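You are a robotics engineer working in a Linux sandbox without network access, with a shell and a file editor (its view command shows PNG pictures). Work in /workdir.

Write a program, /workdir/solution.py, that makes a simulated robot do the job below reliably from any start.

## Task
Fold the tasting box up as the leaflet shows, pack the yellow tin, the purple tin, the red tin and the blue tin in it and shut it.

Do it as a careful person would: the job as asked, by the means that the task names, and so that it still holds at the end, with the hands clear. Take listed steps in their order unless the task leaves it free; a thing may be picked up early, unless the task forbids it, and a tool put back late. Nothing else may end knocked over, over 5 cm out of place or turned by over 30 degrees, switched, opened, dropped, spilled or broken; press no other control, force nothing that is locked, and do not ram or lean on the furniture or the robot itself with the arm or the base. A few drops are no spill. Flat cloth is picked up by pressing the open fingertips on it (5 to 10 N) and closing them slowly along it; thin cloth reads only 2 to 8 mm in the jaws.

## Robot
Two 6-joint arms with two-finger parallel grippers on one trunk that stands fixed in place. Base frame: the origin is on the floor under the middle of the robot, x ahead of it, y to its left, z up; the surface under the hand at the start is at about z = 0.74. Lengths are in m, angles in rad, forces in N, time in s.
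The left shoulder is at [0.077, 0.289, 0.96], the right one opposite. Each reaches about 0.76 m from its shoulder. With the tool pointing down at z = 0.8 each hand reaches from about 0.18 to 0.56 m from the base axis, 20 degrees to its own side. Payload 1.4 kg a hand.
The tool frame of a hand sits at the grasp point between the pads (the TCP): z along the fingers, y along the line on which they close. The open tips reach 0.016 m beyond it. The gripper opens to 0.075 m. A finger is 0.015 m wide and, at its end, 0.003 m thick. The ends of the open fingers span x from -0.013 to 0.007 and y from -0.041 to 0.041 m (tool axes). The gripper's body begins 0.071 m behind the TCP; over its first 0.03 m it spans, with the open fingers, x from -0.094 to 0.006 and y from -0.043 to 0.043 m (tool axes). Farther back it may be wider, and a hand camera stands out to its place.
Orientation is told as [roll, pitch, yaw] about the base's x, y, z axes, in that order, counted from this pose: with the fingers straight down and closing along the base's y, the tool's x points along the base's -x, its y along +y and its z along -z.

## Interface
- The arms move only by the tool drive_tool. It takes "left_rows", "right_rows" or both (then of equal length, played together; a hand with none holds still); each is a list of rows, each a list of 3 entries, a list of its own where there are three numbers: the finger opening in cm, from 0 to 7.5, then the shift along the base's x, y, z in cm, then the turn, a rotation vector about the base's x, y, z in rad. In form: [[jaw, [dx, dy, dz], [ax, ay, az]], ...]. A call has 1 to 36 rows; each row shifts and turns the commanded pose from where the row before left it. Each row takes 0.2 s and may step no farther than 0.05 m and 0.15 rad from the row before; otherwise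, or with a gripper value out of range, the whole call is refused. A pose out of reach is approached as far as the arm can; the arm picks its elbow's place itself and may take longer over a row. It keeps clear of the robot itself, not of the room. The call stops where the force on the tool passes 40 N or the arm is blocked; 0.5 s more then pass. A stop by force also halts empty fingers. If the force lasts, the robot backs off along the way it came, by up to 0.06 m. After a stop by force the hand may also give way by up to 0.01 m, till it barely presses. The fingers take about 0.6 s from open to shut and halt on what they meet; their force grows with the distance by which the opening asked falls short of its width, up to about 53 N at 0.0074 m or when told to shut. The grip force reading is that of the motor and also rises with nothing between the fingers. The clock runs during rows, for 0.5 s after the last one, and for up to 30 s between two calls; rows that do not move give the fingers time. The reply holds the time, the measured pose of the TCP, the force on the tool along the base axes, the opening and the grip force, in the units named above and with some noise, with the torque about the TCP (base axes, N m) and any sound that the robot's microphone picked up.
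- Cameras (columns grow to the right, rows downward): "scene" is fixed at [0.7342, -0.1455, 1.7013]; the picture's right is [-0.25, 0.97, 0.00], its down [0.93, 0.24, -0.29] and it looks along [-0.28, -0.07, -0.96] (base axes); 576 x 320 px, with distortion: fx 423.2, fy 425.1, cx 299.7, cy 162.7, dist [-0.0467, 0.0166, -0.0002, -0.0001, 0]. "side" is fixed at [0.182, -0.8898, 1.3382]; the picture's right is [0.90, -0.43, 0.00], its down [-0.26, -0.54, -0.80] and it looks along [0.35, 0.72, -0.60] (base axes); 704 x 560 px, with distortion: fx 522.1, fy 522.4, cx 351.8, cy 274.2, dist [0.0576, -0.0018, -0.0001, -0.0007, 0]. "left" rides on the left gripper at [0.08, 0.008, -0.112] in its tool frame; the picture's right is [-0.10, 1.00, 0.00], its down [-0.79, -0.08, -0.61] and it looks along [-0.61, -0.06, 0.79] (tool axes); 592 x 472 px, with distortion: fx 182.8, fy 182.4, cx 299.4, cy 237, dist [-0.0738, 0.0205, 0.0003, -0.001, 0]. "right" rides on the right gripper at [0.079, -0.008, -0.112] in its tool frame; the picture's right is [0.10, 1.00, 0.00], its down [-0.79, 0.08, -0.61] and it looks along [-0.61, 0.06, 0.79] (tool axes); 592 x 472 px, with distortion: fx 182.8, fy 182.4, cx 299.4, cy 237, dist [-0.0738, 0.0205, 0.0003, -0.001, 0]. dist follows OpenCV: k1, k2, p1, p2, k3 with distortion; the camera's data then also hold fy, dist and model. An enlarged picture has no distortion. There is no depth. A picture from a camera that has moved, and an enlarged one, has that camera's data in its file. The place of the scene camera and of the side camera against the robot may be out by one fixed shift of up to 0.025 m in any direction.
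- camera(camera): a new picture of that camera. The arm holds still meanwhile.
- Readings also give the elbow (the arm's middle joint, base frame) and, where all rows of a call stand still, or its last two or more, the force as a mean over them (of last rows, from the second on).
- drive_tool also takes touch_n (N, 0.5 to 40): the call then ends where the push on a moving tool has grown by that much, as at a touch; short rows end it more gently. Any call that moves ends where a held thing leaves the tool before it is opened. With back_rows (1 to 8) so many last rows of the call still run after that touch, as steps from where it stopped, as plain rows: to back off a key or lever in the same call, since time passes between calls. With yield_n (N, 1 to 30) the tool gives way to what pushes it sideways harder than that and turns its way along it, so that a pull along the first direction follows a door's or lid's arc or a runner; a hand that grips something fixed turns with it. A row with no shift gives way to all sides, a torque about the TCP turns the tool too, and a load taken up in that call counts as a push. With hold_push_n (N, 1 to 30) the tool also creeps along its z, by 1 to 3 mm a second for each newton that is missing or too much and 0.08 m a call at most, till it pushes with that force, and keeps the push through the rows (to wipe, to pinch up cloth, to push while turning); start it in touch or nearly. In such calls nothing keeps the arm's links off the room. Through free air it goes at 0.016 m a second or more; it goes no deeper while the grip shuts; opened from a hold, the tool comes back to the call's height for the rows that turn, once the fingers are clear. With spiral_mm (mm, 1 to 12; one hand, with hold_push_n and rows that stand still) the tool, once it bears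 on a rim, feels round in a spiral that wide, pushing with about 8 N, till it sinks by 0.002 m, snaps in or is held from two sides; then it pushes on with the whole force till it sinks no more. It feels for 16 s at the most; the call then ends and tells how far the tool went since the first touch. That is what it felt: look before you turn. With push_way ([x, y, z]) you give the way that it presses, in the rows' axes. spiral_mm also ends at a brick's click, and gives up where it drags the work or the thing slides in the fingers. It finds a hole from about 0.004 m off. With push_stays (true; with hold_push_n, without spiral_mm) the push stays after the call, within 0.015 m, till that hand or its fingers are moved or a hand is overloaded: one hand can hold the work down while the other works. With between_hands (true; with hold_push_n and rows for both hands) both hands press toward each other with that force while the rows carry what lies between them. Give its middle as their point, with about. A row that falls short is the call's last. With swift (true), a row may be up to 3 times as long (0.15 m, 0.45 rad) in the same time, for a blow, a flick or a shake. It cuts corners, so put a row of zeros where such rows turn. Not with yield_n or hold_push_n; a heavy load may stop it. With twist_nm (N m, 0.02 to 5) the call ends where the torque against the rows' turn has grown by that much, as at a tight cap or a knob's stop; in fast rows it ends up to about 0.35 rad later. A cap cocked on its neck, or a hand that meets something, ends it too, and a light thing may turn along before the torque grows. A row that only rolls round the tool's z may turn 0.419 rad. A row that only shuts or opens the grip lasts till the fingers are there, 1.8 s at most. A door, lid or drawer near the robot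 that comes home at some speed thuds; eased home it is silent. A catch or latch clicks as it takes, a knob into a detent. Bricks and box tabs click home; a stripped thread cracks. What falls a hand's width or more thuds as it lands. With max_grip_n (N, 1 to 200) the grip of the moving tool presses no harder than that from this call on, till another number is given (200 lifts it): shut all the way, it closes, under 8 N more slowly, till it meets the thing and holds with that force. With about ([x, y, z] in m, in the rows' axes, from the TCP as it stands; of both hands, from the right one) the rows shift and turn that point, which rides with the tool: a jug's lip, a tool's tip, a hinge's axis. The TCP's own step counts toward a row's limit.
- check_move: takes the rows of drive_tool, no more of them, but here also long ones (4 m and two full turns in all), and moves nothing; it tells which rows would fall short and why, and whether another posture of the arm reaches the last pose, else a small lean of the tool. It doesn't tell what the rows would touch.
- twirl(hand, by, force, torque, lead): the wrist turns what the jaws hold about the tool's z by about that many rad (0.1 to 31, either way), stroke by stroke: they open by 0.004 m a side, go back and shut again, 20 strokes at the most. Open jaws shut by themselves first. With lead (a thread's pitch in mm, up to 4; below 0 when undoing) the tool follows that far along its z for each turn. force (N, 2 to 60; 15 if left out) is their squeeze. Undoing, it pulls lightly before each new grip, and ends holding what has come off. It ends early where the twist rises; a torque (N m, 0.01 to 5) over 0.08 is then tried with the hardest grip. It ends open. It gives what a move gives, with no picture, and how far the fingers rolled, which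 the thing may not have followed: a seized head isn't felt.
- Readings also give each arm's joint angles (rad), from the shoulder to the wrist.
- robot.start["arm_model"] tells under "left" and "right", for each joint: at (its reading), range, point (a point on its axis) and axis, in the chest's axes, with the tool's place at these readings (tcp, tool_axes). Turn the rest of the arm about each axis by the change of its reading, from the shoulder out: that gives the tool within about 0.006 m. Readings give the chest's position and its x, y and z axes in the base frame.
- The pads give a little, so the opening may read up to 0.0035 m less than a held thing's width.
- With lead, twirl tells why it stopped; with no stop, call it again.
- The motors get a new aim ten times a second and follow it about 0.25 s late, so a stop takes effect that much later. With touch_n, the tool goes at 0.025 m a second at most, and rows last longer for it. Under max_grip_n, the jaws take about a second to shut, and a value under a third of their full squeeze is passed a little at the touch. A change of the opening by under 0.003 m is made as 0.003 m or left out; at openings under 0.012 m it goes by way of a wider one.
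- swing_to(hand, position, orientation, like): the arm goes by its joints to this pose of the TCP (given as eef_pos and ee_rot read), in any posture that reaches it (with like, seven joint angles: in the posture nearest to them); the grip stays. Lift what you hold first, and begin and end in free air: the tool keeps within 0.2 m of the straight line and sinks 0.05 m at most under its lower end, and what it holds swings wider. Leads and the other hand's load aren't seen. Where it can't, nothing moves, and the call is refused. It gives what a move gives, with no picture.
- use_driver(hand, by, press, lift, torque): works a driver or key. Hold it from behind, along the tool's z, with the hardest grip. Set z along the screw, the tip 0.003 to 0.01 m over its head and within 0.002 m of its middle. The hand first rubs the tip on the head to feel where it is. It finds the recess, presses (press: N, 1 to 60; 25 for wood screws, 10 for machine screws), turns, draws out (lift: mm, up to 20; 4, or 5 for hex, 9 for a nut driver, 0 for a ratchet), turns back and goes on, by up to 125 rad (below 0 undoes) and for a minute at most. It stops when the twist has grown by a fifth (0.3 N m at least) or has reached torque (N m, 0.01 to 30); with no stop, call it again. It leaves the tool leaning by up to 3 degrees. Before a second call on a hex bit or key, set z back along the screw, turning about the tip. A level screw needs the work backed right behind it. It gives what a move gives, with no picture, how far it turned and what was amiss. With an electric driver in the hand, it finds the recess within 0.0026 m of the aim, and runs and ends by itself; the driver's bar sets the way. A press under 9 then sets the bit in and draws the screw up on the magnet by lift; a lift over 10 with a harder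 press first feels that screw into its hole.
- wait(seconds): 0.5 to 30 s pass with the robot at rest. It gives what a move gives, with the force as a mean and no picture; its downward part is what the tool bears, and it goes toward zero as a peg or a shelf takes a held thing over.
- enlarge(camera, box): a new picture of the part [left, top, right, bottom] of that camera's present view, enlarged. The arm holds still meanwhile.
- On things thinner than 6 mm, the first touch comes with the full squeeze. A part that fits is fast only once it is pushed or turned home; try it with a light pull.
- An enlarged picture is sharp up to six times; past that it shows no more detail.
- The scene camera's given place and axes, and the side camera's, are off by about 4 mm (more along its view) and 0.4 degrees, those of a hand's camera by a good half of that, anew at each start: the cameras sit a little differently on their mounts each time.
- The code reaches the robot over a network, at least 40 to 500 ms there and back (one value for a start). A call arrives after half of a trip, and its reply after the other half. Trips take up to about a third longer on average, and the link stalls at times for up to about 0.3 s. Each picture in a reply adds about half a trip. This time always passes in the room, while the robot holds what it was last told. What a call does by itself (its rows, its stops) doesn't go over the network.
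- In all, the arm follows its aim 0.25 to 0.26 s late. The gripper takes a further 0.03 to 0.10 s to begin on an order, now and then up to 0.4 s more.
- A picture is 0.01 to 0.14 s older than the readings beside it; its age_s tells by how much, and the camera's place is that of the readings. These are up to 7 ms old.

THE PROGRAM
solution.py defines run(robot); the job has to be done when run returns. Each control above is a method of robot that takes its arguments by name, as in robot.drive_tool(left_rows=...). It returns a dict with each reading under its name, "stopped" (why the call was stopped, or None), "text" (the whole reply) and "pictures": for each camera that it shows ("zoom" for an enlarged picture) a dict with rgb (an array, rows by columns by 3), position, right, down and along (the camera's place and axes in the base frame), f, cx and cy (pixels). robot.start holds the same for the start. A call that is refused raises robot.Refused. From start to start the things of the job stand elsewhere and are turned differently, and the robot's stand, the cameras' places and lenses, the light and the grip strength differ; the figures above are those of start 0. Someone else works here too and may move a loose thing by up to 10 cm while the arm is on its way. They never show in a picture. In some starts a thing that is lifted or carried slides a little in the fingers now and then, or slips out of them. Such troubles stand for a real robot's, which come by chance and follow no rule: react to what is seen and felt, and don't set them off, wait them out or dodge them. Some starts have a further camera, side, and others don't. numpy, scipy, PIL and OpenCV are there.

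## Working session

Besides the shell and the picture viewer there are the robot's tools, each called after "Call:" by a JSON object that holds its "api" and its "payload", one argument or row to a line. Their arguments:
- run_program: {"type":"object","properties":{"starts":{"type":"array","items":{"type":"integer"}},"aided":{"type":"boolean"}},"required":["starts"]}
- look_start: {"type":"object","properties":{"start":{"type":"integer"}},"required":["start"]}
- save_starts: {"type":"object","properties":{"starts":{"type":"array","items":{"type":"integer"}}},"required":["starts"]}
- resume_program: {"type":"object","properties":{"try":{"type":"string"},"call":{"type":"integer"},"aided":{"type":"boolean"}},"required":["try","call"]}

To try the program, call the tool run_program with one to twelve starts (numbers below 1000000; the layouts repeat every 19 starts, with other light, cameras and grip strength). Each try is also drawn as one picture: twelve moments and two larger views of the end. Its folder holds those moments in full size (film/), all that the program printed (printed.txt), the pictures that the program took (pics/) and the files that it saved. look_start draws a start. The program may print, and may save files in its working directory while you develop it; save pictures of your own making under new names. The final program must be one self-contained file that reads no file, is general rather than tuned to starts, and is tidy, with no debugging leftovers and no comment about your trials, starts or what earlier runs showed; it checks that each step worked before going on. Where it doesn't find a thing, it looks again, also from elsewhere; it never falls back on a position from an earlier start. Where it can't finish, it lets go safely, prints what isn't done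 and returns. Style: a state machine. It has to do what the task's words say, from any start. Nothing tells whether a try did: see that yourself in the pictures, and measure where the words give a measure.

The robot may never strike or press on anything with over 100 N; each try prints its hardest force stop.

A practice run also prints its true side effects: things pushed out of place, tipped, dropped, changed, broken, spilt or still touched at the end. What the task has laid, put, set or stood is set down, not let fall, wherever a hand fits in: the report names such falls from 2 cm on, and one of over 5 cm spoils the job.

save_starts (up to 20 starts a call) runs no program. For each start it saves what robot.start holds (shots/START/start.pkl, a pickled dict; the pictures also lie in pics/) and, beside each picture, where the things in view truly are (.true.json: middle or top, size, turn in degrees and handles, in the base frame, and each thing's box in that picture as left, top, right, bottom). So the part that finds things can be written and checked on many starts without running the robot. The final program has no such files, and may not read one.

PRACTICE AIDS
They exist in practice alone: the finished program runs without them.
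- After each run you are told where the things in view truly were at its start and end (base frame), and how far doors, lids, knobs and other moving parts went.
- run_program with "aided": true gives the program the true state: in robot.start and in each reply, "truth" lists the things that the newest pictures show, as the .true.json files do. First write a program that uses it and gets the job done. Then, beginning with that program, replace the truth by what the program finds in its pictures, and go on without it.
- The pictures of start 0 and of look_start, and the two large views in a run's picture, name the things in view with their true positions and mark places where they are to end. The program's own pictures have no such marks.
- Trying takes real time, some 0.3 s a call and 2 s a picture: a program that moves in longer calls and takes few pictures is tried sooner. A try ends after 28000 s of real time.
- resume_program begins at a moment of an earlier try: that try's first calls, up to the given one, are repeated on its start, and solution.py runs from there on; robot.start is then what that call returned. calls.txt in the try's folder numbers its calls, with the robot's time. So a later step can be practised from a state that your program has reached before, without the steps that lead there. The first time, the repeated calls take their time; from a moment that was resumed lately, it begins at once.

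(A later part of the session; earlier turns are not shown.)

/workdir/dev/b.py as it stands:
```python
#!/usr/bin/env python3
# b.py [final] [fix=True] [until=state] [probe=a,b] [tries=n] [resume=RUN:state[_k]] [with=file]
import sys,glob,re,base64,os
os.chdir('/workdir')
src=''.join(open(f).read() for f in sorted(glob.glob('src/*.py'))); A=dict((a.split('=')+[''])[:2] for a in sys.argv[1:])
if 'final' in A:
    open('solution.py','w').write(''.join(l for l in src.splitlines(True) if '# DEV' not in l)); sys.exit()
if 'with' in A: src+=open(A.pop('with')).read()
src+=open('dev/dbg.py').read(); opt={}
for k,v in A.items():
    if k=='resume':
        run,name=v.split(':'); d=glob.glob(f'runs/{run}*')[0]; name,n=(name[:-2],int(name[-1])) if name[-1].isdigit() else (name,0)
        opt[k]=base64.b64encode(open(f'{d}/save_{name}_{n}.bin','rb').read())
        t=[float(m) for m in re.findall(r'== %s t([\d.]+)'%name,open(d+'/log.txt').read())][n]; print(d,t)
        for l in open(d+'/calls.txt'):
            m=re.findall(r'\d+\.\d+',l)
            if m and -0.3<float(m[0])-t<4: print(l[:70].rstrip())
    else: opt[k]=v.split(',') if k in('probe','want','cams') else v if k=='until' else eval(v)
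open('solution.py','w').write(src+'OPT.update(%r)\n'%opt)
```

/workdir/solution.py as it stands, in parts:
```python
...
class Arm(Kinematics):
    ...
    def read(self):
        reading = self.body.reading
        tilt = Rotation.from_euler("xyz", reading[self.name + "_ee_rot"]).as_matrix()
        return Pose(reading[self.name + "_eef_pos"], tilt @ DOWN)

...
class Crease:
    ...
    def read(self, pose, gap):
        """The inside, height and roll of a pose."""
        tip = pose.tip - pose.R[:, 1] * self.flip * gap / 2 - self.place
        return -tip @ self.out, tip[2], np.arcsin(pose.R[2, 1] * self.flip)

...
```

```bash
cd /workdir && cat dev/dbg.py && cat dev/tt.py
```

```text
# ---- development helpers
import pickle, sys, io, base64, time, zlib, traceback
np.set_printoptions(precision=3, suppress=True, linewidth=170)
OPT = dict(fix=False, until=None, probe=(), resume=None, quiet=False, tries=None)
J = [None]; _LOG = []
def log(*a, loud=False):
    line = ' '.join(map(str, a)); _LOG.append(line)
    if loud and not OPT['quiet']: print(line[:150])
    if not OPT['quiet']:
        with open('log.txt', 'a') as f: f.write(line + '\n')
def _where():
    f = sys._getframe(1); names = []
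    while f:
        n = f.f_code.co_name
        if n[0] not in '_<' and n not in ('go', 'send', 'queue', 'to', 'follow', 'swing', 'by', 'stay', 'rise', 'look', 'view', 'see', 'drive_tool', 'clamp'): names.append(n)
        f = f.f_back
    return '<'.join(names[:2]) if names[0] in ('land', 'travel', 'lift_off', 'hover', 'rest', 'fold_flap', 'step') else names[0]
def _short(k): return ''.join(w[0] for w in k.split())
def _names(T): return {t['name'].replace('tasting box ', '').replace('lid wing', 'wing').replace('lid flap', 'tuck'): t for t in T or []}
def probe(tag='', want=None):
    job = J[0]; th = {}; want = want or OPT.get('want') or ()
    for cam in OPT.get('cams') or ('scene', 'right', 'left'):
        th.update(_names(job.body.robot.camera(camera=cam).get('truth')))
        if all(w in map(_short, th) for w in want): break
    t = th.get('tasting box'); a = {_short(k): t_['now'] for k, t_ in th.items() if 'now' in t_}
    extra = ''
    if all(k in a for k in ('fw', 'wt', 'iw')) and 'iw' in want:
        f, w, i = np.cumsum([a['fw'], a['wt'], a['iw']]) * DEG; extra = 'tab u %.2f z %.2f' % (81.5 + 50 * np.cos(f) + 7 * np.cos(w) + 50.8 * np.cos(i), 1.5 + 50 * np.sin(f) + 7 * np.sin(w) + 50.8 * np.sin(i))
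    log('      true', tag, ' '.join('%s=%.1f' % (k, v) for k, v in a.items() if (k in want if want else abs(v) > 0.6)), extra, t and '%s tilt %.0f' % (t['centre'][:2], t['tilt']))
_go = Body.go
def _loud_go(self, carrying=False, **options):
    moving = [a for a in self.arms if a.steps]; where = _where()
    try:
        _go(self, carrying, **options)
    finally:
        b = J[0].box; A = np.array([b.u, b.v, Z]); f = lambda v: ','.join('%.0f' % x for x in v)
        log('%4.0f %s' % (self.reading['t'], where), *['%s g%.1f/%.0f at %s P %s F %s off %s' % (a.name[0].upper(), a.gap / MM, a.grip, f(A @ (a.now.tip - b.centre) / MM), f(A @ a.push), f(A @ a.force), f(A @ (a.now.tip - a.aim.tip) / MM)) for a in moving])
    if where.split('<')[-1] in OPT['probe']: probe()
Body.go = _loud_go
_send = Body.send
def _loud_send(self, *a):
    out = _send(self, *a); r = self.reading
    odd = [l[:110] for l in r['text'].split('\n') if l and not l.startswith(('left_', 'right_', 't:', 'chest', 'left joints', 'right joints', 'truth', 'stops so far'))]
    if odd: log('   * t%.0f' % r['t'], *odd[:2])
    if r['stopped']:
        m = re.search(r'row (\d+)', r['stopped']); k = out[min(int(m[1]), len(out)) - 1] if m else out[-1]
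        for arm, tr in a[0].items(): log('     stop', arm.name[0], 'cmd-read', (tr[k][0].p - arm.read.p) * 1000, turn_of(tr[k][0].R @ arm.read.R.T), 'F', arm.force, 'gap', arm.gap, arm.grip)
    elif OPT.get('drift'):
        for arm in a[0]:
            if not arm.push.any(): log('     drift', arm.name[0], (arm.read.p - arm.sent.p) * 1000, turn_of(arm.read.R @ arm.sent.R.T))
    return out
Body.send = _loud_send
_regain = Arm.regain
def _loud_regain(self):
    a = (self.read.p - self.sent.p) * 1000; _regain(self); log('   regain', self.name[0], a, (self.read.p - self.sent.p) * 1000, turn_of(self.read.R @ self.sent.R.T), self.astray, 't%.0f' % self.body.reading['t'])
Arm.regain = _loud_regain
Arm.astray = Arm.afloat = False
_queue = Arm.queue; _warned = [np.zeros(3), 0]
def _loud_queue(self, aim, jaw, push, point):
    _queue(self, aim, jaw, push, point)
    out = np.linalg.norm(self.command.p - self.loaded(aim, push, point).p)
    if np.linalg.norm(aim.tip - _warned[0]) < 0.015 and out < _warned[1] + 0.003: return
    o = self.body.other(self); A = self.balls(aim, max(jaw, min(self.gap, 0.02))); job = J[0]
    g = dict(joint=self.margin(aim) / 10, trunk=0.003 - np.linalg.norm(self.command.p - self.loaded(aim, push, point).p), self=gap_between(A[:HAND], A[-5:]) - 0.036, other=gap_between(A, o.balls(o.aim, o.jaw)) - 0.008,
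             leaflet=job.table.gap(A).min() - 0.004 if job.table else 1, tins=1 if _where() in ('pick', 'carry') else gap_to_tins(A, job.tins.values()) - 0.002)
    bad = {k: round(float(v) * 1000) for k, v in g.items() if v < 0}
    if bad: _warned[:] = aim.tip, out; log('!!', _where(), self.name[0], aim.tip, bad)
Arm.queue = _loud_queue
class _P(pickle.Pickler):
    def persistent_id(self, o):
        if isinstance(o, type) and globals().get(o.__name__) is o: return o.__name__
        if o is J[0].body.robot: return 'robot'
        if isinstance(o, View): return 'view'
        if isinstance(o, State): return 'State.' + o.name
        if isinstance(o, dict) and 'rgb' in o: return 'view'
def freeze(job):
    f = io.BytesIO(); _P(f).dump(job); return zlib.compress(f.getvalue())
def thaw(blob, robot):
    class U(pickle.Unpickler):
        def persistent_load(self, n): return robot if n == 'robot' else None if n == 'view' else State[n[6:]] if n.startswith('State.') else globals()[n]
    return U(io.BytesIO(zlib.decompress(blob))).load()
_pic = Eyes.picture
class _Spy:
    def __init__(self, robot): self.r = robot
    def __getattr__(self, n):
        def call(**k):
            r = getattr(self.r, n)(**k); _TRUTH[:] = r.get('truth') or []; return r
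        return call
_TRUTH = []; _GROUP = [None, []]
def _picture(self, camera):
    if camera == 'zoom' and not self.overview: self.view('scene')
    robot = self.body.robot; blob = freeze(J[0]); self.body.robot = _Spy(robot)
    try: out = _pic(self, camera)
    finally: self.body.robot = robot
    self.count = getattr(self, 'count', 0) + 1; self.truth = list(_TRUTH); _GROUP[1] += self.truth
    p = dict(out); p['rgb'] = cv2.imencode('.png', p['rgb'])[1]
    pickle.dump(dict(cam=camera, picture=p, truth=self.truth, job=blob, where=_where(), group=_GROUP[0]), open('look%03d.pkl' % self.count, 'wb'))
    return out
Eyes.picture = _picture
def _report(self, arm, loose):
    b = self.box; th = _names(_GROUP[1]); t = th.get('tasting box')
    log('  look%d %s q%.2f' % (self.count - len(arm) + 1, ''.join(c[0] for c in arm), self.share), '%.3f %.3f %.0f' % (*b.centre[:2], b.yaw / DEG), 'err %.0f %.0f %.0f%s' % (*((b.centre - t['centre'])[:2] * 1000), wrap(b.yaw - (t['yaw'] - 90) * DEG) / DEG, ' tilt %.0f' % t['tilt'] if t['tilt'] else '') if t else '',
        ' '.join('%s=%.0f~%.0f/%s' % (_short(k), b.folds[k] / DEG, self.belief.doubt(k) / DEG, '%.0f' % th[k]['now'] if k in th else '?') for k in b.folds if k != 'base' and (k in loose or k in th and abs(th[k]['now'] - b.folds[k] / DEG) > 4)))
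_look = Eyes.look
def _loud_look(self, cameras, *a, **k):
    loose = [n for n in NAMES if self.belief.doubt(n) > 4.5 * DEG or n in self.belief.unchecked and self.belief.doubt(n) > 0.6 * DEG]
    if 'zoom' in cameras and not self.overview: self.view('scene')
    _GROUP[:] = (getattr(self, 'count', 0) + 1, list(cameras), a), []
    ok = _look(self, cameras, *a, **k); _report(self, cameras, loose); _GROUP[0] = None
    if OPT['fix']:
        for n, t in _names(_GROUP[1]).items():
            if 'now' in t and n in NAMES and abs(t['now'] - self.box.folds[n] / DEG) > 4: self.belief.expect(n, t['now'], 1.5)
    return ok
Eyes.look = _loud_look
_spot = Eyes.spot_tins
def _loud_spot(self, view, colours, *a):
    out = _spot(self, view, colours, *a); T = [t for t in self.truth or [] if t['name'] == 'tin']
    def near(p):
        t = min(T, key=lambda t: np.linalg.norm((p - t['centre'])[:2])); return 'err %.0f %.0f z%.3f tilt %.0f' % (*((p - t['centre'])[:2] * 1000), t['centre'][2], t['tilt'])
    if colours: log('  tins%d' % self.count, *['%s %s' % (c[0], '%.3f %.3f %s;' % (*out[c][:2], near(out[c]) if T else '') if c in out else '-;') for c in colours])
    return out
Eyes.spot_tins = _loud_spot
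class _Halt(BaseException): pass
def _wrap_state(name):
    f = getattr(Job, name)
    def _state(self):
        if OPT['until'] == name or OPT['tries'] is not None and sum(self.failures.values()) > OPT['tries']: raise _Halt
        if not OPT['quiet']: open('save_%s_%d.bin' % (name, self.failures[self.state]), 'wb').write(freeze(self))
        log('== %s t%.1f cpu %.0f' % (name, self.body.reading['t'], time.process_time()))
        try: return f(self)
        except Exception as e:
            if not isinstance(e, Trouble): log('CRASH', traceback.format_exc()[-900:]); log('CRASH', repr(e), loud=True)
            log('TROUBLE %s t%.0f %s: %s' % (name, self.body.reading['t'], [fr.name for fr in traceback.extract_tb(e.__traceback__) if fr.name[0] != '_'][-3:], e), loud=True); raise
    setattr(Job, name, _state)
for _s in list(State)[:-1]: _wrap_state(_s.name.lower())
def _mark(name):
    f = getattr(Job, name); n = [0]
    def _marked(self, *a, **k):
        if not any(arm.steps for arm in self.body.arms):
            open('save_%s_%d.bin' % (name, n[0]), 'wb').write(freeze(self)); n[0] += 1; log('== %s t%.1f' % (name, self.body.reading['t']))
        return f(self, *a, **k)
    setattr(Job, name, _marked)
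def run(robot):
    for name in () if OPT['quiet'] else ('seat_tabs', 'roll_front', 'raise_lid', 'fold_wing', 'fold_tuck', 'raise_back', 'bring_lid_over', 'tuck_in'): _mark(name)
    job = J[0] = thaw(base64.b64decode(OPT['resume']), robot) if OPT['resume'] else Job(robot); t0 = time.time()
    if OPT['resume']: job.failures = dict.fromkeys(State, 0)
    try: globals().get('experiment', Job.run)(job)
    except _Halt: pass
    log('END %s t%.0f real %.0f cpu %.0f looks %d' % (job.state.name, job.body.reading['t'], time.time() - t0, time.process_time(), getattr(job.eyes, "count", 0)), loud=True)
# true angles through the looks of a stage: tt.py names from to RUNS...
import sys,glob,re,pickle
names=sys.argv[1].split(','); a,b=sys.argv[2:4]
short=lambda k:''.join(w[0] for w in k.replace('tasting box ','').replace('lid wing','wing').replace('lid flap','tuck').split())
for d in sorted(sum((glob.glob('/workdir/runs/%s*'%r.replace('_','_start')) for r in sys.argv[4:]),[])):
    L=open(d+'/log.txt').read(); m=re.search(r'== %s.*?(== %s|\Z)'%(a,b),L,re.S)
    if not m: continue
    out=[]
    for n,c in re.findall(r'  look(\d+) (\w+) ',m[0]):
        th={}
        for i in range(len(c)): th.update({short(t['name']):t.get('now') for t in pickle.load(open(d+'/look%03d.pkl'%(int(n)+i),'rb'))['truth'] or []})
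        out.append('/'.join('%.0f'%th[k] if th.get(k) is not None else '?' for k in names))
    print(d[-11:].replace('start',''),' '.join(out)[:190])
```

```bash
cd /workdir && python3 dev/b.py with=dev/x_roll.py cams=scene,left dz=-3 seat=True show=7 path="[((53,64),24,39,3,-5),((57,52),10,32,2,-9),((58,39),0,30,1,-12),((59,25),0,28,0,-11)]"
```

```text
(no output)
```

Call:
{"api": "resume_program", "payload": {
  "try": "076_start110",
  "call": 228,
  "aided": true
}}

```text
start 110: the program ran to its end; ended at 571 s after 59 calls; force stops 0; side effects: tasting box is still touched; tasting box inner is still touched; picture: runs/089_start110/film.png
truly, at the start (base frame, m): tasting box middle [0.317, -0.237, 0.741], turned 170.0 degrees; tin middle [0.324, 0.054, 0.756], turned -176.0 degrees; tasting box inside top [0.317, -0.239, 0.743], turned 170.0 degrees; tin middle [0.405, 0.106, 0.756], turned -78.0 degrees; tin middle [0.423, 0.217, 0.756], turned 167.0 degrees; tin middle [0.442, -0.003, 0.756], turned 29.0 degrees; tasting box front wall middle [0.335, -0.132, 0.741], turned to -0.0 degrees (shut 90.0, open 0.0); tasting box left side middle [0.422, -0.255, 0.741], turned to -0.0 degrees (shut 90.0, open 0.0); tasting box right side middle [0.212, -0.22, 0.741], turned to -0.0 degrees (shut 90.0, open 0.0); tasting box wall top middle [0.34, -0.104, 0.741], turned to -0.0 degrees (shut 90.0, open 0.0); tasting box back wall middle [0.299, -0.343, 0.741], turned to -0.0 degrees (shut 90.0, open 0.0); tasting box left front ear middle [0.44, -0.149, 0.741], turned to -0.0 degrees (shut 90.0, open 0.0); tasting box right front ear middle [0.23, -0.114, 0.741], turned to -0.0 degrees (shut 90.0, open 0.0); tasting box inner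 wall middle [0.344, -0.076, 0.741], turned to 0.0 degrees (shut 90.0, open 0.0); tasting box left back ear middle [0.405, -0.36, 0.741], turned to 0.0 degrees (shut 90.0, open 0.0); tasting box right back ear middle [0.195, -0.324, 0.741], turned to 0.0 degrees (shut 90.0, open 0.0)
truly, at the end (base frame, m): tasting box middle [0.353, -0.122, 0.741], turned 176.0 degrees; tin middle [0.255, 0.249, 0.756], turned -178.0 degrees; tasting box inside top [0.353, -0.124, 0.743], turned 176.0 degrees; tin middle [0.304, 0.174, 0.756], turned -76.0 degrees; tin middle [0.423, 0.217, 0.756], turned 167.0 degrees; tin middle [0.538, 0.186, 0.756], turned 55.0 degrees; tasting box inner wall middle [0.359, -0.035, 0.795], turned to 73.1 degrees (shut 90.0, open 0.0); tasting box wall top middle [0.36, -0.011, 0.785], turned to 37.0 degrees (shut 90.0, open 0.0); tasting box right back ear middle [0.294, -0.2, 0.767], turned to 84.0 degrees (shut 90.0, open 0.0); tasting box front wall middle [0.359, -0.026, 0.762], turned to 53.3 degrees (shut 90.0, open 0.0); tasting box back wall middle [0.346, -0.229, 0.741], turned to 0.1 degrees (shut 90.0, open 0.0); tasting box right front ear middle [0.305, -0.039, 0.767], turned to 86.0 degrees (shut 90.0, open 0.0); tasting box right side middle [0.271, -0.117, 0.767], turned to 88.1 degrees (shut 90.0, open 0.0); tasting box left front ear middle [0.412, -0.045, 0.768], turned to 85.0 degrees (shut 90.0, open 0.0); tasting box left back ear middle [0.403, -0.207, 0.768], turned to 83.8 degrees (shut 90.0, open 0.0); tasting box left side middle [0.436, -0.128, 0.767], turned to 86.6 degrees (shut 90.0, open 0.0)
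truly, parts that move: tasting box front wall turns from 90 (shut) to 0 (open) degrees: -0 at the start, -0 to 90.7 on the way, 53.3 at the end; tasting box left side turns from 90 (shut) to 0 (open) degrees: -0 at the start, -0 to 88.1 on the way, 86.6 at the end; tasting box right side turns from 90 (shut) to 0 (open) degrees: -0 at the start, -0 to 88.1 on the way, 88.1 at the end; tasting box wall top turns from 90 (shut) to 0 (open) degrees: -0 at the start, -0 to 65.1 on the way, 37 at the end; tasting box back wall turns from 90 (shut) to 0 (open) degrees: -0 at the start, -0 to 0.1 on the way, 0.1 at the end; tasting box left front ear turns from 90 (shut) to 0 (open) degrees: -0 at the start, -0 to 93.2 on the way, 85 at the end; tasting box right front ear turns from 90 (shut) to 0 (open) degrees: -0 at the start, -0 to 93.8 on the way, 86 at the end; tasting box inner wall turns from 90 (shut) to 0 (open) degrees: 0 at the start, 0 to 122.4 on the way, 73.1 at the end
home True 0
g38.9/0 at 66,1,55 P -3,0,-5 F 4,2,5 | fw=90.7 iw=55.2 ls=84.7 rs=85.3 wt=27.2
g31.9/2 at 64,-0,39 P -2,0,-9 F 0,2,4 | fw=90.6 iw=81.7 ls=84.7 rs=85.3 wt=42.9
g29.3/3 at 65,-1,28 P -1,0,-12 F 4,4,9 | fw=89.6 iw=102.6 ls=85.4 rs=85.5 wt=42.1
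g26.8/3 at 68,-2,21 P 0,0,-11 F -2,-2,8 | fw=89.1 iw=109.0 ls=86.1 rs=86.1 wt=44.4
g26.5/1 at 68,0,13 P 0,0,-3 F -0,1,1 | fw=89.6 iw=116.9 ls=86.9 rs=86.9 wt=40.4
g21.1/3 at 69,-1,13 P 0,0,0 F -7,-5,-1 | fw=90.3 iw=122.4 ls=87.2 rs=87.2 wt=40.6
g16.0/4 at 73,-0,13 P 0,0,2 F -3,-1,-4 | fw=90.5 iw=122.1 ls=87.5 rs=87.5 wt=47.7
      true  iw=73.1 wt=37.0 fw=53.3 rs=88.1 ls=86.7 tab u 62.66 z 63.1
END FRONT_WALL t571 real 113 cpu 2 looks 7
```

```bash
cd /workdir && python3 dev/b.py probe=roll_front want=fw,wt,iw,rs,ls cams=scene,left && python3 -c "import ast;ast.parse(open('solution.py').read())"
```

```text
(no output)
```

Call:
{"api": "run_program", "payload": {
  "starts": [109,110,111,49,54,61,62,63,64,65,66,67],
  "aided": true
}}

```text
start 109: the program ran to its end; ended at 1009 s after 398 calls; force stops 0; side effects: none; picture: runs/090_start109/film.png
truly, at the start (base frame, m): tasting box middle [0.311, -0.061, 0.741], turned 169.0 degrees; tin middle [0.237, 0.182, 0.756], turned 109.0 degrees; tasting box inside top [0.311, -0.063, 0.743], turned 169.0 degrees; tin middle [0.337, 0.193, 0.756], turned 121.0 degrees; tin middle [0.447, 0.299, 0.756], turned 118.0 degrees; tin middle [0.488, 0.197, 0.756], turned 111.0 degrees; tasting box right side middle [0.207, -0.04, 0.741], turned to -0.0 degrees (shut 90.0, open 0.0); tasting box front wall middle [0.332, 0.044, 0.741], turned to -0.0 degrees (shut 90.0, open 0.0); tasting box right front ear middle [0.228, 0.065, 0.741], turned to -0.0 degrees (shut 90.0, open 0.0); tasting box back wall middle [0.29, -0.166, 0.741], turned to -0.0 degrees (shut 90.0, open 0.0); tasting box right back ear middle [0.186, -0.144, 0.741], turned to 0.0 degrees (shut 90.0, open 0.0); tasting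 box wall top middle [0.338, 0.071, 0.741], turned to -0.0 degrees (shut 90.0, open 0.0); tasting box inner wall middle [0.343, 0.099, 0.741], turned to 0.0 degrees (shut 90.0, open 0.0); tasting box left side middle [0.416, -0.082, 0.741], turned to -0.0 degrees (shut 90.0, open 0.0); tasting box left front ear middle [0.437, 0.023, 0.741], turned to -0.0 degrees (shut 90.0, open 0.0); tasting box left back ear middle [0.395, -0.186, 0.741], turned to 0.0 degrees (shut 90.0, open 0.0)
truly, at the end (base frame, m): tasting box middle [0.394, 0.104, 0.741], turned 172.0 degrees; tin middle [0.419, 0.066, 0.759], turned 136.0 degrees; tasting box inside top [0.394, 0.102, 0.743], turned 172.0 degrees; tin middle [0.355, 0.075, 0.759], turned 160.0 degrees; tin middle [0.432, 0.125, 0.759], turned 36.0 degrees; tin middle [0.365, 0.138, 0.759], turned 66.0 degrees; tasting box right front ear middle [0.354, 0.189, 0.767], turned to 89.6 degrees (shut 90.0, open 0.0); tasting box wall top middle [0.405, 0.181, 0.791], turned to 92.6 degrees (shut 90.0, open 0.0); tasting box front wall middle [0.406, 0.185, 0.767], turned to 89.4 degrees (shut 90.0, open 0.0); tasting box inner wall middle [0.405, 0.178, 0.767], turned to 86.5 degrees (shut 90.0, open 0.0); tasting box lid flap middle [0.404, 0.173, 0.764], turned to 84.8 degrees (shut 90.0, open 0.0); tasting box right side middle [0.313, 0.116, 0.767], turned to 89.8 degrees (shut 90.0, open 0.0); tasting box right lid wing middle [0.317, 0.11, 0.769], turned to 89.1 degrees (shut 90.0, open 0.0); tasting box lid middle [0.393, 0.097, 0.788], turned to 94.9 degrees (shut 90.0, open 0.0); tasting box left front ear middle [0.457, 0.174, 0.767], turned to 89.6 degrees (shut 90.0, open 0.0); tasting box right back ear middle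 [0.33, 0.034, 0.767], turned to 89.4 degrees (shut 90.0, open 0.0)
truly, parts that move: tasting box right side turns from 90 (shut) to 0 (open) degrees: -0 at the start, -0 to 159.2 on the way, 89.8 at the end; tasting box front wall turns from 90 (shut) to 0 (open) degrees: -0 at the start, -0 to 90.6 on the way, 89.4 at the end; tasting box right front ear turns from 90 (shut) to 0 (open) degrees: -0 at the start, -72.4 to 146.5 on the way, 89.6 at the end; tasting box back wall turns from 90 (shut) to 0 (open) degrees: -0 at the start, -0 to 90.5 on the way, 87.6 at the end; tasting box right back ear turns from 90 (shut) to 0 (open) degrees: 0 at the start, -72.3 to 146.1 on the way, 89.4 at the end; tasting box wall top turns from 90 (shut) to 0 (open) degrees: -0 at the start, -0.3 to 97.3 on the way, 92.6 at the end; tasting box inner wall turns from 90 (shut) to 0 (open) degrees: 0 at the start, 0 to 109.9 on the way, 86.5 at the end; tasting box left side turns from 90 (shut) to 0 (open) degrees: -0 at the start, -0 to 153.5 on the way, 89.9 at the end
The box is folded, packed and shut.
END DONE t1008 real 1393 cpu 82 looks 116

start 110: the program ran to its end; ended at 945 s after 425 calls; force stops 0; side effects: none; picture: runs/090_start110/film.png
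truly, at the start (base frame, m): tasting box middle [0.317, -0.237, 0.741], turned 170.0 degrees; tin middle [0.324, 0.054, 0.756], turned -176.0 degrees; tasting box inside top [0.317, -0.239, 0.743], turned 170.0 degrees; tin middle [0.405, 0.106, 0.756], turned -78.0 degrees; tin middle [0.423, 0.217, 0.756], turned 167.0 degrees; tin middle [0.442, -0.003, 0.756], turned 29.0 degrees; tasting box front wall middle [0.335, -0.132, 0.741], turned to -0.0 degrees (shut 90.0, open 0.0); tasting box left side middle [0.422, -0.255, 0.741], turned to -0.0 degrees (shut 90.0, open 0.0); tasting box right side middle [0.212, -0.22, 0.741], turned to -0.0 degrees (shut 90.0, open 0.0); tasting box wall top middle [0.34, -0.104, 0.741], turned to -0.0 degrees (shut 90.0, open 0.0); tasting box back wall middle [0.299, -0.343, 0.741], turned to -0.0 degrees (shut 90.0, open 0.0); tasting box left front ear middle [0.44, -0.149, 0.741], turned to -0.0 degrees (shut 90.0, open 0.0); tasting box right front ear middle [0.23, -0.114, 0.741], turned to -0.0 degrees (shut 90.0, open 0.0); tasting box inner wall middle [0.344, -0.076, 0.741], turned to 0.0 degrees (shut 90.0, open 0.0); tasting box left back ear middle [0.405, -0.36, 0.741], turned to 0.0 degrees (shut 90.0, open 0.0); tasting box right back ear middle [0.195, -0.324, 0.741], turned to 0.0 degrees (shut 90.0, open 0.0)
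truly, at the end (base frame, m): tasting box middle [0.386, 0.098, 0.741], turned 173.0 degrees; tin middle [0.418, 0.06, 0.759], turned -132.0 degrees; tasting box inside top [0.386, 0.097, 0.743], turned 173.0 degrees; tin middle [0.349, 0.07, 0.759], turned -173.0 degrees; tin middle [0.425, 0.12, 0.759], turned 108.0 degrees; tin middle [0.357, 0.128, 0.759], turned 10.0 degrees; tasting box right front ear middle [0.344, 0.182, 0.767], turned to 89.6 degrees (shut 90.0, open 0.0); tasting box wall top middle [0.396, 0.176, 0.791], turned to 92.8 degrees (shut 90.0, open 0.0); tasting box front wall middle [0.396, 0.179, 0.767], turned to 89.4 degrees (shut 90.0, open 0.0); tasting box inner wall middle [0.395, 0.172, 0.767], turned to 86.4 degrees (shut 90.0, open 0.0); tasting box lid flap middle [0.395, 0.168, 0.764], turned to 84.8 degrees (shut 90.0, open 0.0); tasting box right side middle [0.305, 0.108, 0.767], turned to 89.8 degrees (shut 90.0, open 0.0); tasting box right lid wing middle [0.308, 0.103, 0.769], turned to 88.6 degrees (shut 90.0, open 0.0); tasting box left front ear middle [0.448, 0.17, 0.767], turned to 89.6 degrees (shut 90.0, open 0.0); tasting box lid middle [0.385, 0.091, 0.788], turned to 94.9 degrees (shut 90.0, open 0.0); tasting box right back ear middle [0.323, 0.027, 0.767], turned to 89.4 degrees (shut 90.0, open 0.0)
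truly, parts that move: tasting box front wall turns from 90 (shut) to 0 (open) degrees: -0 at the start, -0 to 90.6 on the way, 89.4 at the end; tasting box left side turns from 90 (shut) to 0 (open) degrees: -0 at the start, -0 to 147.7 on the way, 89.8 at the end; tasting box right side turns from 90 (shut) to 0 (open) degrees: -0 at the start, -0 to 159.7 on the way, 89.8 at the end; tasting box wall top turns from 90 (shut) to 0 (open) degrees: -0 at the start, -0.3 to 97.1 on the way, 92.8 at the end; tasting box back wall turns from 90 (shut) to 0 (open) degrees: -0 at the start, -0.1 to 90.5 on the way, 87.6 at the end; tasting box left front ear turns from 90 (shut) to 0 (open) degrees: -0 at the start, -27.9 to 142.5 on the way, 89.6 at the end; tasting box right front ear turns from 90 (shut) to 0 (open) degrees: -0 at the start, -74 to 146.5 on the way, 89.6 at the end; tasting box inner wall turns from 90 (shut) to 0 (open) degrees: 0 at the start, 0 to 109.5 on the way, 86.4 at the end
The box is folded, packed and shut.
END DONE t944 real 1331 cpu 87 looks 120

start 111: the program ran to its end; ended at 1137 s after 460 calls; force stops 0; side effects: none; picture: runs/090_start111/film.png
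truly, at the start (base frame, m): tasting box middle [0.265, 0.007, 0.741], turned -165.0 degrees; tin middle [0.43, 0.084, 0.756], turned -1.0 degrees; tasting box inside top [0.266, 0.006, 0.743], turned -165.0 degrees; tin middle [0.203, 0.244, 0.756], turned -67.0 degrees; tin middle [0.445, 0.335, 0.756], turned 142.0 degrees; tin middle [0.411, 0.244, 0.756], turned -55.0 degrees; tasting box back wall middle [0.294, -0.096, 0.741], turned to -0.0 degrees (shut 90.0, open 0.0); tasting box left side middle [0.368, 0.035, 0.741], turned to -0.0 degrees (shut 90.0, open 0.0); tasting box right side middle [0.163, -0.021, 0.741], turned to -0.0 degrees (shut 90.0, open 0.0); tasting box front wall middle [0.237, 0.11, 0.741], turned to -0.0 degrees (shut 90.0, open 0.0); tasting box left back ear middle [0.396, -0.067, 0.741], turned to 0.0 degrees (shut 90.0, open 0.0); tasting box right back ear middle [0.191, -0.123, 0.741], turned to 0.0 degrees (shut 90.0, open 0.0); tasting box wall top middle [0.23, 0.138, 0.741], turned to -0.0 degrees (shut 90.0, open 0.0); tasting box left front ear middle [0.34, 0.139, 0.741], turned to -0.0 degrees (shut 90.0, open 0.0); tasting box right front ear middle [0.134, 0.083, 0.741], turned to -0.0 degrees (shut 90.0, open 0.0); tasting box inner wall middle [0.222, 0.165, 0.741], turned to 0.0 degrees (shut 90.0, open 0.0)
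truly, at the end (base frame, m): tasting box middle [0.396, 0.099, 0.741], turned 173.0 degrees; tasting box inside top [0.396, 0.098, 0.743], turned 173.0 degrees; tin middle [0.359, 0.071, 0.759], turned -84.0 degrees; tin middle [0.434, 0.122, 0.759], turned 12.0 degrees; tin middle [0.368, 0.131, 0.759], turned -108.0 degrees; tasting box wall top middle [0.406, 0.177, 0.791], turned to 92.6 degrees (shut 90.0, open 0.0); tasting box front wall middle [0.407, 0.18, 0.767], turned to 89.4 degrees (shut 90.0, open 0.0); tasting box inner wall middle [0.406, 0.173, 0.767], turned to 86.6 degrees (shut 90.0, open 0.0); tasting box right side middle [0.315, 0.11, 0.767], turned to 89.8 degrees (shut 90.0, open 0.0); tasting box lid flap middle [0.405, 0.169, 0.764], turned to 84.8 degrees (shut 90.0, open 0.0); tasting box right lid wing middle [0.319, 0.105, 0.769], turned to 88.1 degrees (shut 90.0, open 0.0); tasting box lid middle [0.395, 0.092, 0.788], turned to 94.9 degrees (shut 90.0, open 0.0); tasting box left front ear middle [0.458, 0.17, 0.767], turned to 89.6 degrees (shut 90.0, open 0.0); tasting box right back ear middle [0.333, 0.028, 0.767], turned to 89.4 degrees (shut 90.0, open 0.0); tasting box left lid wing middle [0.472, 0.085, 0.769], turned to 90.6 degrees (shut 90.0, open 0.0); tasting box left side middle [0.477, 0.089, 0.767], turned to 89.7 degrees (shut 90.0, open 0.0)
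truly, parts that move: tasting box back wall turns from 90 (shut) to 0 (open) degrees: -0 at the start, -0.1 to 90.5 on the way, 87.6 at the end; tasting box left side turns from 90 (shut) to 0 (open) degrees: -0 at the start, -0 to 148.1 on the way, 89.7 at the end; tasting box right side turns from 90 (shut) to 0 (open) degrees: -0 at the start, -0 to 159.7 on the way, 89.8 at the end; tasting box front wall turns from 90 (shut) to 0 (open) degrees: -0 at the start, -0 to 90.6 on the way, 89.4 at the end; tasting box left back ear turns from 90 (shut) to 0 (open) degrees: 0 at the start, -34.1 to 145.7 on the way, 89.4 at the end; tasting box right back ear turns from 90 (shut) to 0 (open) degrees: 0 at the start, -74.2 to 146.2 on the way, 89.4 at the end; tasting box wall top turns from 90 (shut) to 0 (open) degrees: -0 at the start, -0 to 98.1 on the way, 92.6 at the end; tasting box left front ear turns from 90 (shut) to 0 (open) degrees: -0 at the start, -30.3 to 143.5 on the way, 89.6 at the end
TROUBLE lid t780 ['lid']: the lid does not stay up
TROUBLE shut t982 ['shut']: the lid has sunk
The box is folded, packed and shut.
END DONE t1137 real 1627 cpu 127 looks 135

start 49: the program ran to its end; ended at 781 s after 364 calls; force stops 0; side effects: none; picture: runs/090_start49/film.png
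truly, at the start (base frame, m): tasting box middle [0.383, 0.035, 0.741], turned -145.0 degrees; tin middle [0.298, 0.361, 0.756], turned 149.0 degrees; tasting box inside top [0.384, 0.034, 0.743], turned -145.0 degrees; tin middle [0.373, 0.318, 0.756], turned -4.0 degrees; tin middle [0.58, 0.211, 0.756], turned 4.0 degrees; tin middle [0.441, 0.394, 0.756], turned -117.0 degrees; tasting box right side middle [0.295, -0.025, 0.741], turned to -0.0 degrees (shut 90.0, open 0.0); tasting box right front ear middle [0.234, 0.064, 0.741], turned to -0.0 degrees (shut 90.0, open 0.0); tasting box front wall middle [0.322, 0.123, 0.741], turned to -0.0 degrees (shut 90.0, open 0.0); tasting box wall top middle [0.306, 0.147, 0.741], turned to -0.0 degrees (shut 90.0, open 0.0); tasting box right back ear middle [0.355, -0.112, 0.741], turned to 0.0 degrees (shut 90.0, open 0.0); tasting box inner wall middle [0.29, 0.17, 0.741], turned to 0.0 degrees (shut 90.0, open 0.0); tasting box back wall middle [0.443, -0.052, 0.741], turned to -0.0 degrees (shut 90.0, open 0.0); tasting box left side middle [0.471, 0.096, 0.741], turned to -0.0 degrees (shut 90.0, open 0.0); tasting box left front ear middle [0.41, 0.184, 0.741], turned to -0.0 degrees (shut 90.0, open 0.0); tasting box right lid wing middle [0.424, -0.193, 0.741], turned to 0.0 degrees (shut 90.0, open 0.0)
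truly, at the end (base frame, m): tasting box middle [0.391, 0.078, 0.741], turned 173.0 degrees; tin middle [0.42, 0.043, 0.759], turned 48.0 degrees; tasting box inside top [0.39, 0.076, 0.743], turned 173.0 degrees; tin middle [0.355, 0.051, 0.759], turned -3.0 degrees; tin middle [0.427, 0.102, 0.759], turned -60.0 degrees; tin middle [0.36, 0.111, 0.759], turned 170.0 degrees; tasting box right front ear middle [0.348, 0.162, 0.767], turned to 89.6 degrees (shut 90.0, open 0.0); tasting box wall top middle [0.4, 0.156, 0.791], turned to 93.1 degrees (shut 90.0, open 0.0); tasting box front wall middle [0.401, 0.159, 0.767], turned to 89.4 degrees (shut 90.0, open 0.0); tasting box inner wall middle [0.4, 0.152, 0.766], turned to 86.1 degrees (shut 90.0, open 0.0); tasting box lid flap middle [0.399, 0.147, 0.764], turned to 84.8 degrees (shut 90.0, open 0.0); tasting box right side middle [0.31, 0.088, 0.767], turned to 89.8 degrees (shut 90.0, open 0.0); tasting box right lid wing middle [0.313, 0.083, 0.769], turned to 88.5 degrees (shut 90.0, open 0.0); tasting box left front ear middle [0.452, 0.149, 0.767], turned to 89.6 degrees (shut 90.0, open 0.0); tasting box lid middle [0.39, 0.071, 0.788], turned to 94.9 degrees (shut 90.0, open 0.0); tasting box right back ear middle [0.328, 0.006, 0.767], turned to 89.4 degrees (shut 90.0, open 0.0)
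truly, parts that move: tasting box right side turns from 90 (shut) to 0 (open) degrees: -0 at the start, -0 to 159.2 on the way, 89.8 at the end; tasting box right front ear turns from 90 (shut) to 0 (open) degrees: -0 at the start, -72.3 to 145.9 on the way, 89.6 at the end; tasting box front wall turns from 90 (shut) to 0 (open) degrees: -0 at the start, -0 to 90.6 on the way, 89.4 at the end; tasting box wall top turns from 90 (shut) to 0 (open) degrees: -0 at the start, -0 to 97.4 on the way, 93.1 at the end; tasting box right back ear turns from 90 (shut) to 0 (open) degrees: 0 at the start, -72.3 to 145.9 on the way, 89.4 at the end; tasting box inner wall turns from 90 (shut) to 0 (open) degrees: 0 at the start, 0 to 109.5 on the way, 86.1 at the end; tasting box back wall turns from 90 (shut) to 0 (open) degrees: -0 at the start, -0.4 to 90.5 on the way, 87.6 at the end; tasting box left side turns from 90 (shut) to 0 (open) degrees: -0 at the start, -0 to 158.3 on the way, 89.8 at the end
The box is folded, packed and shut.
END DONE t781 real 1190 cpu 78 looks 106

start 54: the program ran to its end; ended at 965 s after 417 calls; force stops 0; side effects: none; picture: runs/090_start54/film.png
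truly, at the start (base frame, m): tasting box middle [0.265, 0.007, 0.741], turned -165.0 degrees; tin middle [0.43, 0.085, 0.756], turned 0.0 degrees; tasting box inside top [0.266, 0.006, 0.743], turned -165.0 degrees; tin middle [0.203, 0.244, 0.756], turned -67.0 degrees; tin middle [0.445, 0.335, 0.756], turned 142.0 degrees; tin middle [0.411, 0.244, 0.756], turned -55.0 degrees; tasting box lid flap middle [0.346, -0.287, 0.741], turned to 0.0 degrees (shut 90.0, open 0.0); tasting box right lid wing middle [0.229, -0.222, 0.741], turned to 0.0 degrees (shut 90.0, open 0.0); tasting box lid middle [0.321, -0.193, 0.741], turned to 0.0 degrees (shut 90.0, open 0.0); tasting box left lid wing middle [0.414, -0.171, 0.741], turned to 0.0 degrees (shut 90.0, open 0.0); tasting box inner wall middle [0.222, 0.165, 0.741], turned to 0.0 degrees (shut 90.0, open 0.0); tasting box left front ear middle [0.34, 0.139, 0.741], turned to -0.0 degrees (shut 90.0, open 0.0); tasting box right back ear middle [0.191, -0.123, 0.741], turned to 0.0 degrees (shut 90.0, open 0.0); tasting box back wall middle [0.294, -0.096, 0.741], turned to -0.0 degrees (shut 90.0, open 0.0); tasting box wall top middle [0.23, 0.138, 0.741], turned to -0.0 degrees (shut 90.0, open 0.0); tasting box front wall middle [0.237, 0.11, 0.741], turned to -0.0 degrees (shut 90.0, open 0.0)
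truly, at the end (base frame, m): tasting box middle [0.396, 0.094, 0.741], turned 173.0 degrees; tin middle [0.423, 0.057, 0.759], turned -16.0 degrees; tasting box inside top [0.395, 0.092, 0.743], turned 173.0 degrees; tin middle [0.354, 0.065, 0.759], turned -84.0 degrees; tin middle [0.431, 0.115, 0.759], turned 12.0 degrees; tin middle [0.365, 0.125, 0.759], turned -107.0 degrees; tasting box right front ear middle [0.354, 0.178, 0.767], turned to 89.6 degrees (shut 90.0, open 0.0); tasting box wall top middle [0.405, 0.172, 0.791], turned to 94.1 degrees (shut 90.0, open 0.0); tasting box front wall middle [0.406, 0.175, 0.767], turned to 89.5 degrees (shut 90.0, open 0.0); tasting box inner wall middle [0.405, 0.168, 0.766], turned to 85.1 degrees (shut 90.0, open 0.0); tasting box lid flap middle [0.404, 0.163, 0.764], turned to 84.8 degrees (shut 90.0, open 0.0); tasting box right side middle [0.315, 0.104, 0.767], turned to 89.9 degrees (shut 90.0, open 0.0); tasting box right lid wing middle [0.318, 0.099, 0.769], turned to 88.7 degrees (shut 90.0, open 0.0); tasting box left front ear middle [0.457, 0.165, 0.767], turned to 89.6 degrees (shut 90.0, open 0.0); tasting box lid middle [0.395, 0.087, 0.788], turned to 94.9 degrees (shut 90.0, open 0.0); tasting box right back ear middle [0.333, 0.023, 0.767], turned to 89.4 degrees (shut 90.0, open 0.0)
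truly, parts that move: tasting box lid flap turns from 90 (shut) to 0 (open) degrees: 0 at the start, -14.2 to 101.9 on the way, 84.8 at the end; tasting box right lid wing turns from 90 (shut) to 0 (open) degrees: 0 at the start, 0 to 154 on the way, 88.7 at the end; tasting box lid turns from 90 (shut) to 0 (open) degrees: 0 at the start, 0 to 94.9 on the way, 94.9 at the end; tasting box left lid wing turns from 90 (shut) to 0 (open) degrees: 0 at the start, 0 to 156.1 on the way, 90.9 at the end; tasting box inner wall turns from 90 (shut) to 0 (open) degrees: 0 at the start, 0 to 108 on the way, 85.1 at the end; tasting box left front ear turns from 90 (shut) to 0 (open) degrees: -0 at the start, -54.1 to 146 on the way, 89.6 at the end; tasting box right back ear turns from 90 (shut) to 0 (open) degrees: 0 at the start, -75.2 to 146.8 on the way, 89.4 at the end; tasting box back wall turns from 90 (shut) to 0 (open) degrees: -0 at the start, -0.2 to 90.5 on the way, 87.6 at the end
TROUBLE pack t559 ['carry', 'go', 'go']: stopped in row 7 (left hand): the held thing left the tool; the commanded pose is now the measured one
The box is folded, packed and shut.
END DONE t965 real 1403 cpu 91 looks 124

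start 61: the program ran to its end; ended at 921 s after 413 calls; force stops 0; side effects: none; picture: runs/090_start61/film.png
truly, at the start (base frame, m): tasting box middle [0.387, -0.037, 0.741], turned -159.0 degrees; tin middle [0.363, 0.294, 0.756], turned 99.0 degrees; tasting box inside top [0.388, -0.038, 0.743], turned -159.0 degrees; tin middle [0.378, 0.217, 0.756], turned -96.0 degrees; tin middle [0.569, 0.097, 0.756], turned -7.0 degrees; tin middle [0.475, 0.172, 0.756], turned -107.0 degrees; tasting box right side middle [0.288, -0.075, 0.741], turned to -0.0 degrees (shut 90.0, open 0.0); tasting box right front ear middle [0.249, 0.026, 0.741], turned to -0.0 degrees (shut 90.0, open 0.0); tasting box front wall middle [0.349, 0.063, 0.741], turned to -0.0 degrees (shut 90.0, open 0.0); tasting box wall top middle [0.339, 0.09, 0.741], turned to -0.0 degrees (shut 90.0, open 0.0); tasting box right back ear middle [0.326, -0.174, 0.741], turned to 0.0 degrees (shut 90.0, open 0.0); tasting box inner wall middle [0.329, 0.116, 0.741], turned to 0.0 degrees (shut 90.0, open 0.0); tasting box back wall middle [0.425, -0.137, 0.741], turned to -0.0 degrees (shut 90.0, open 0.0); tasting box left side middle [0.487, 0.001, 0.741], turned to -0.0 degrees (shut 90.0, open 0.0); tasting box left front ear middle [0.449, 0.102, 0.741], turned to -0.0 degrees (shut 90.0, open 0.0); tasting box right lid wing middle [0.373, -0.269, 0.741], turned to 0.0 degrees (shut 90.0, open 0.0)
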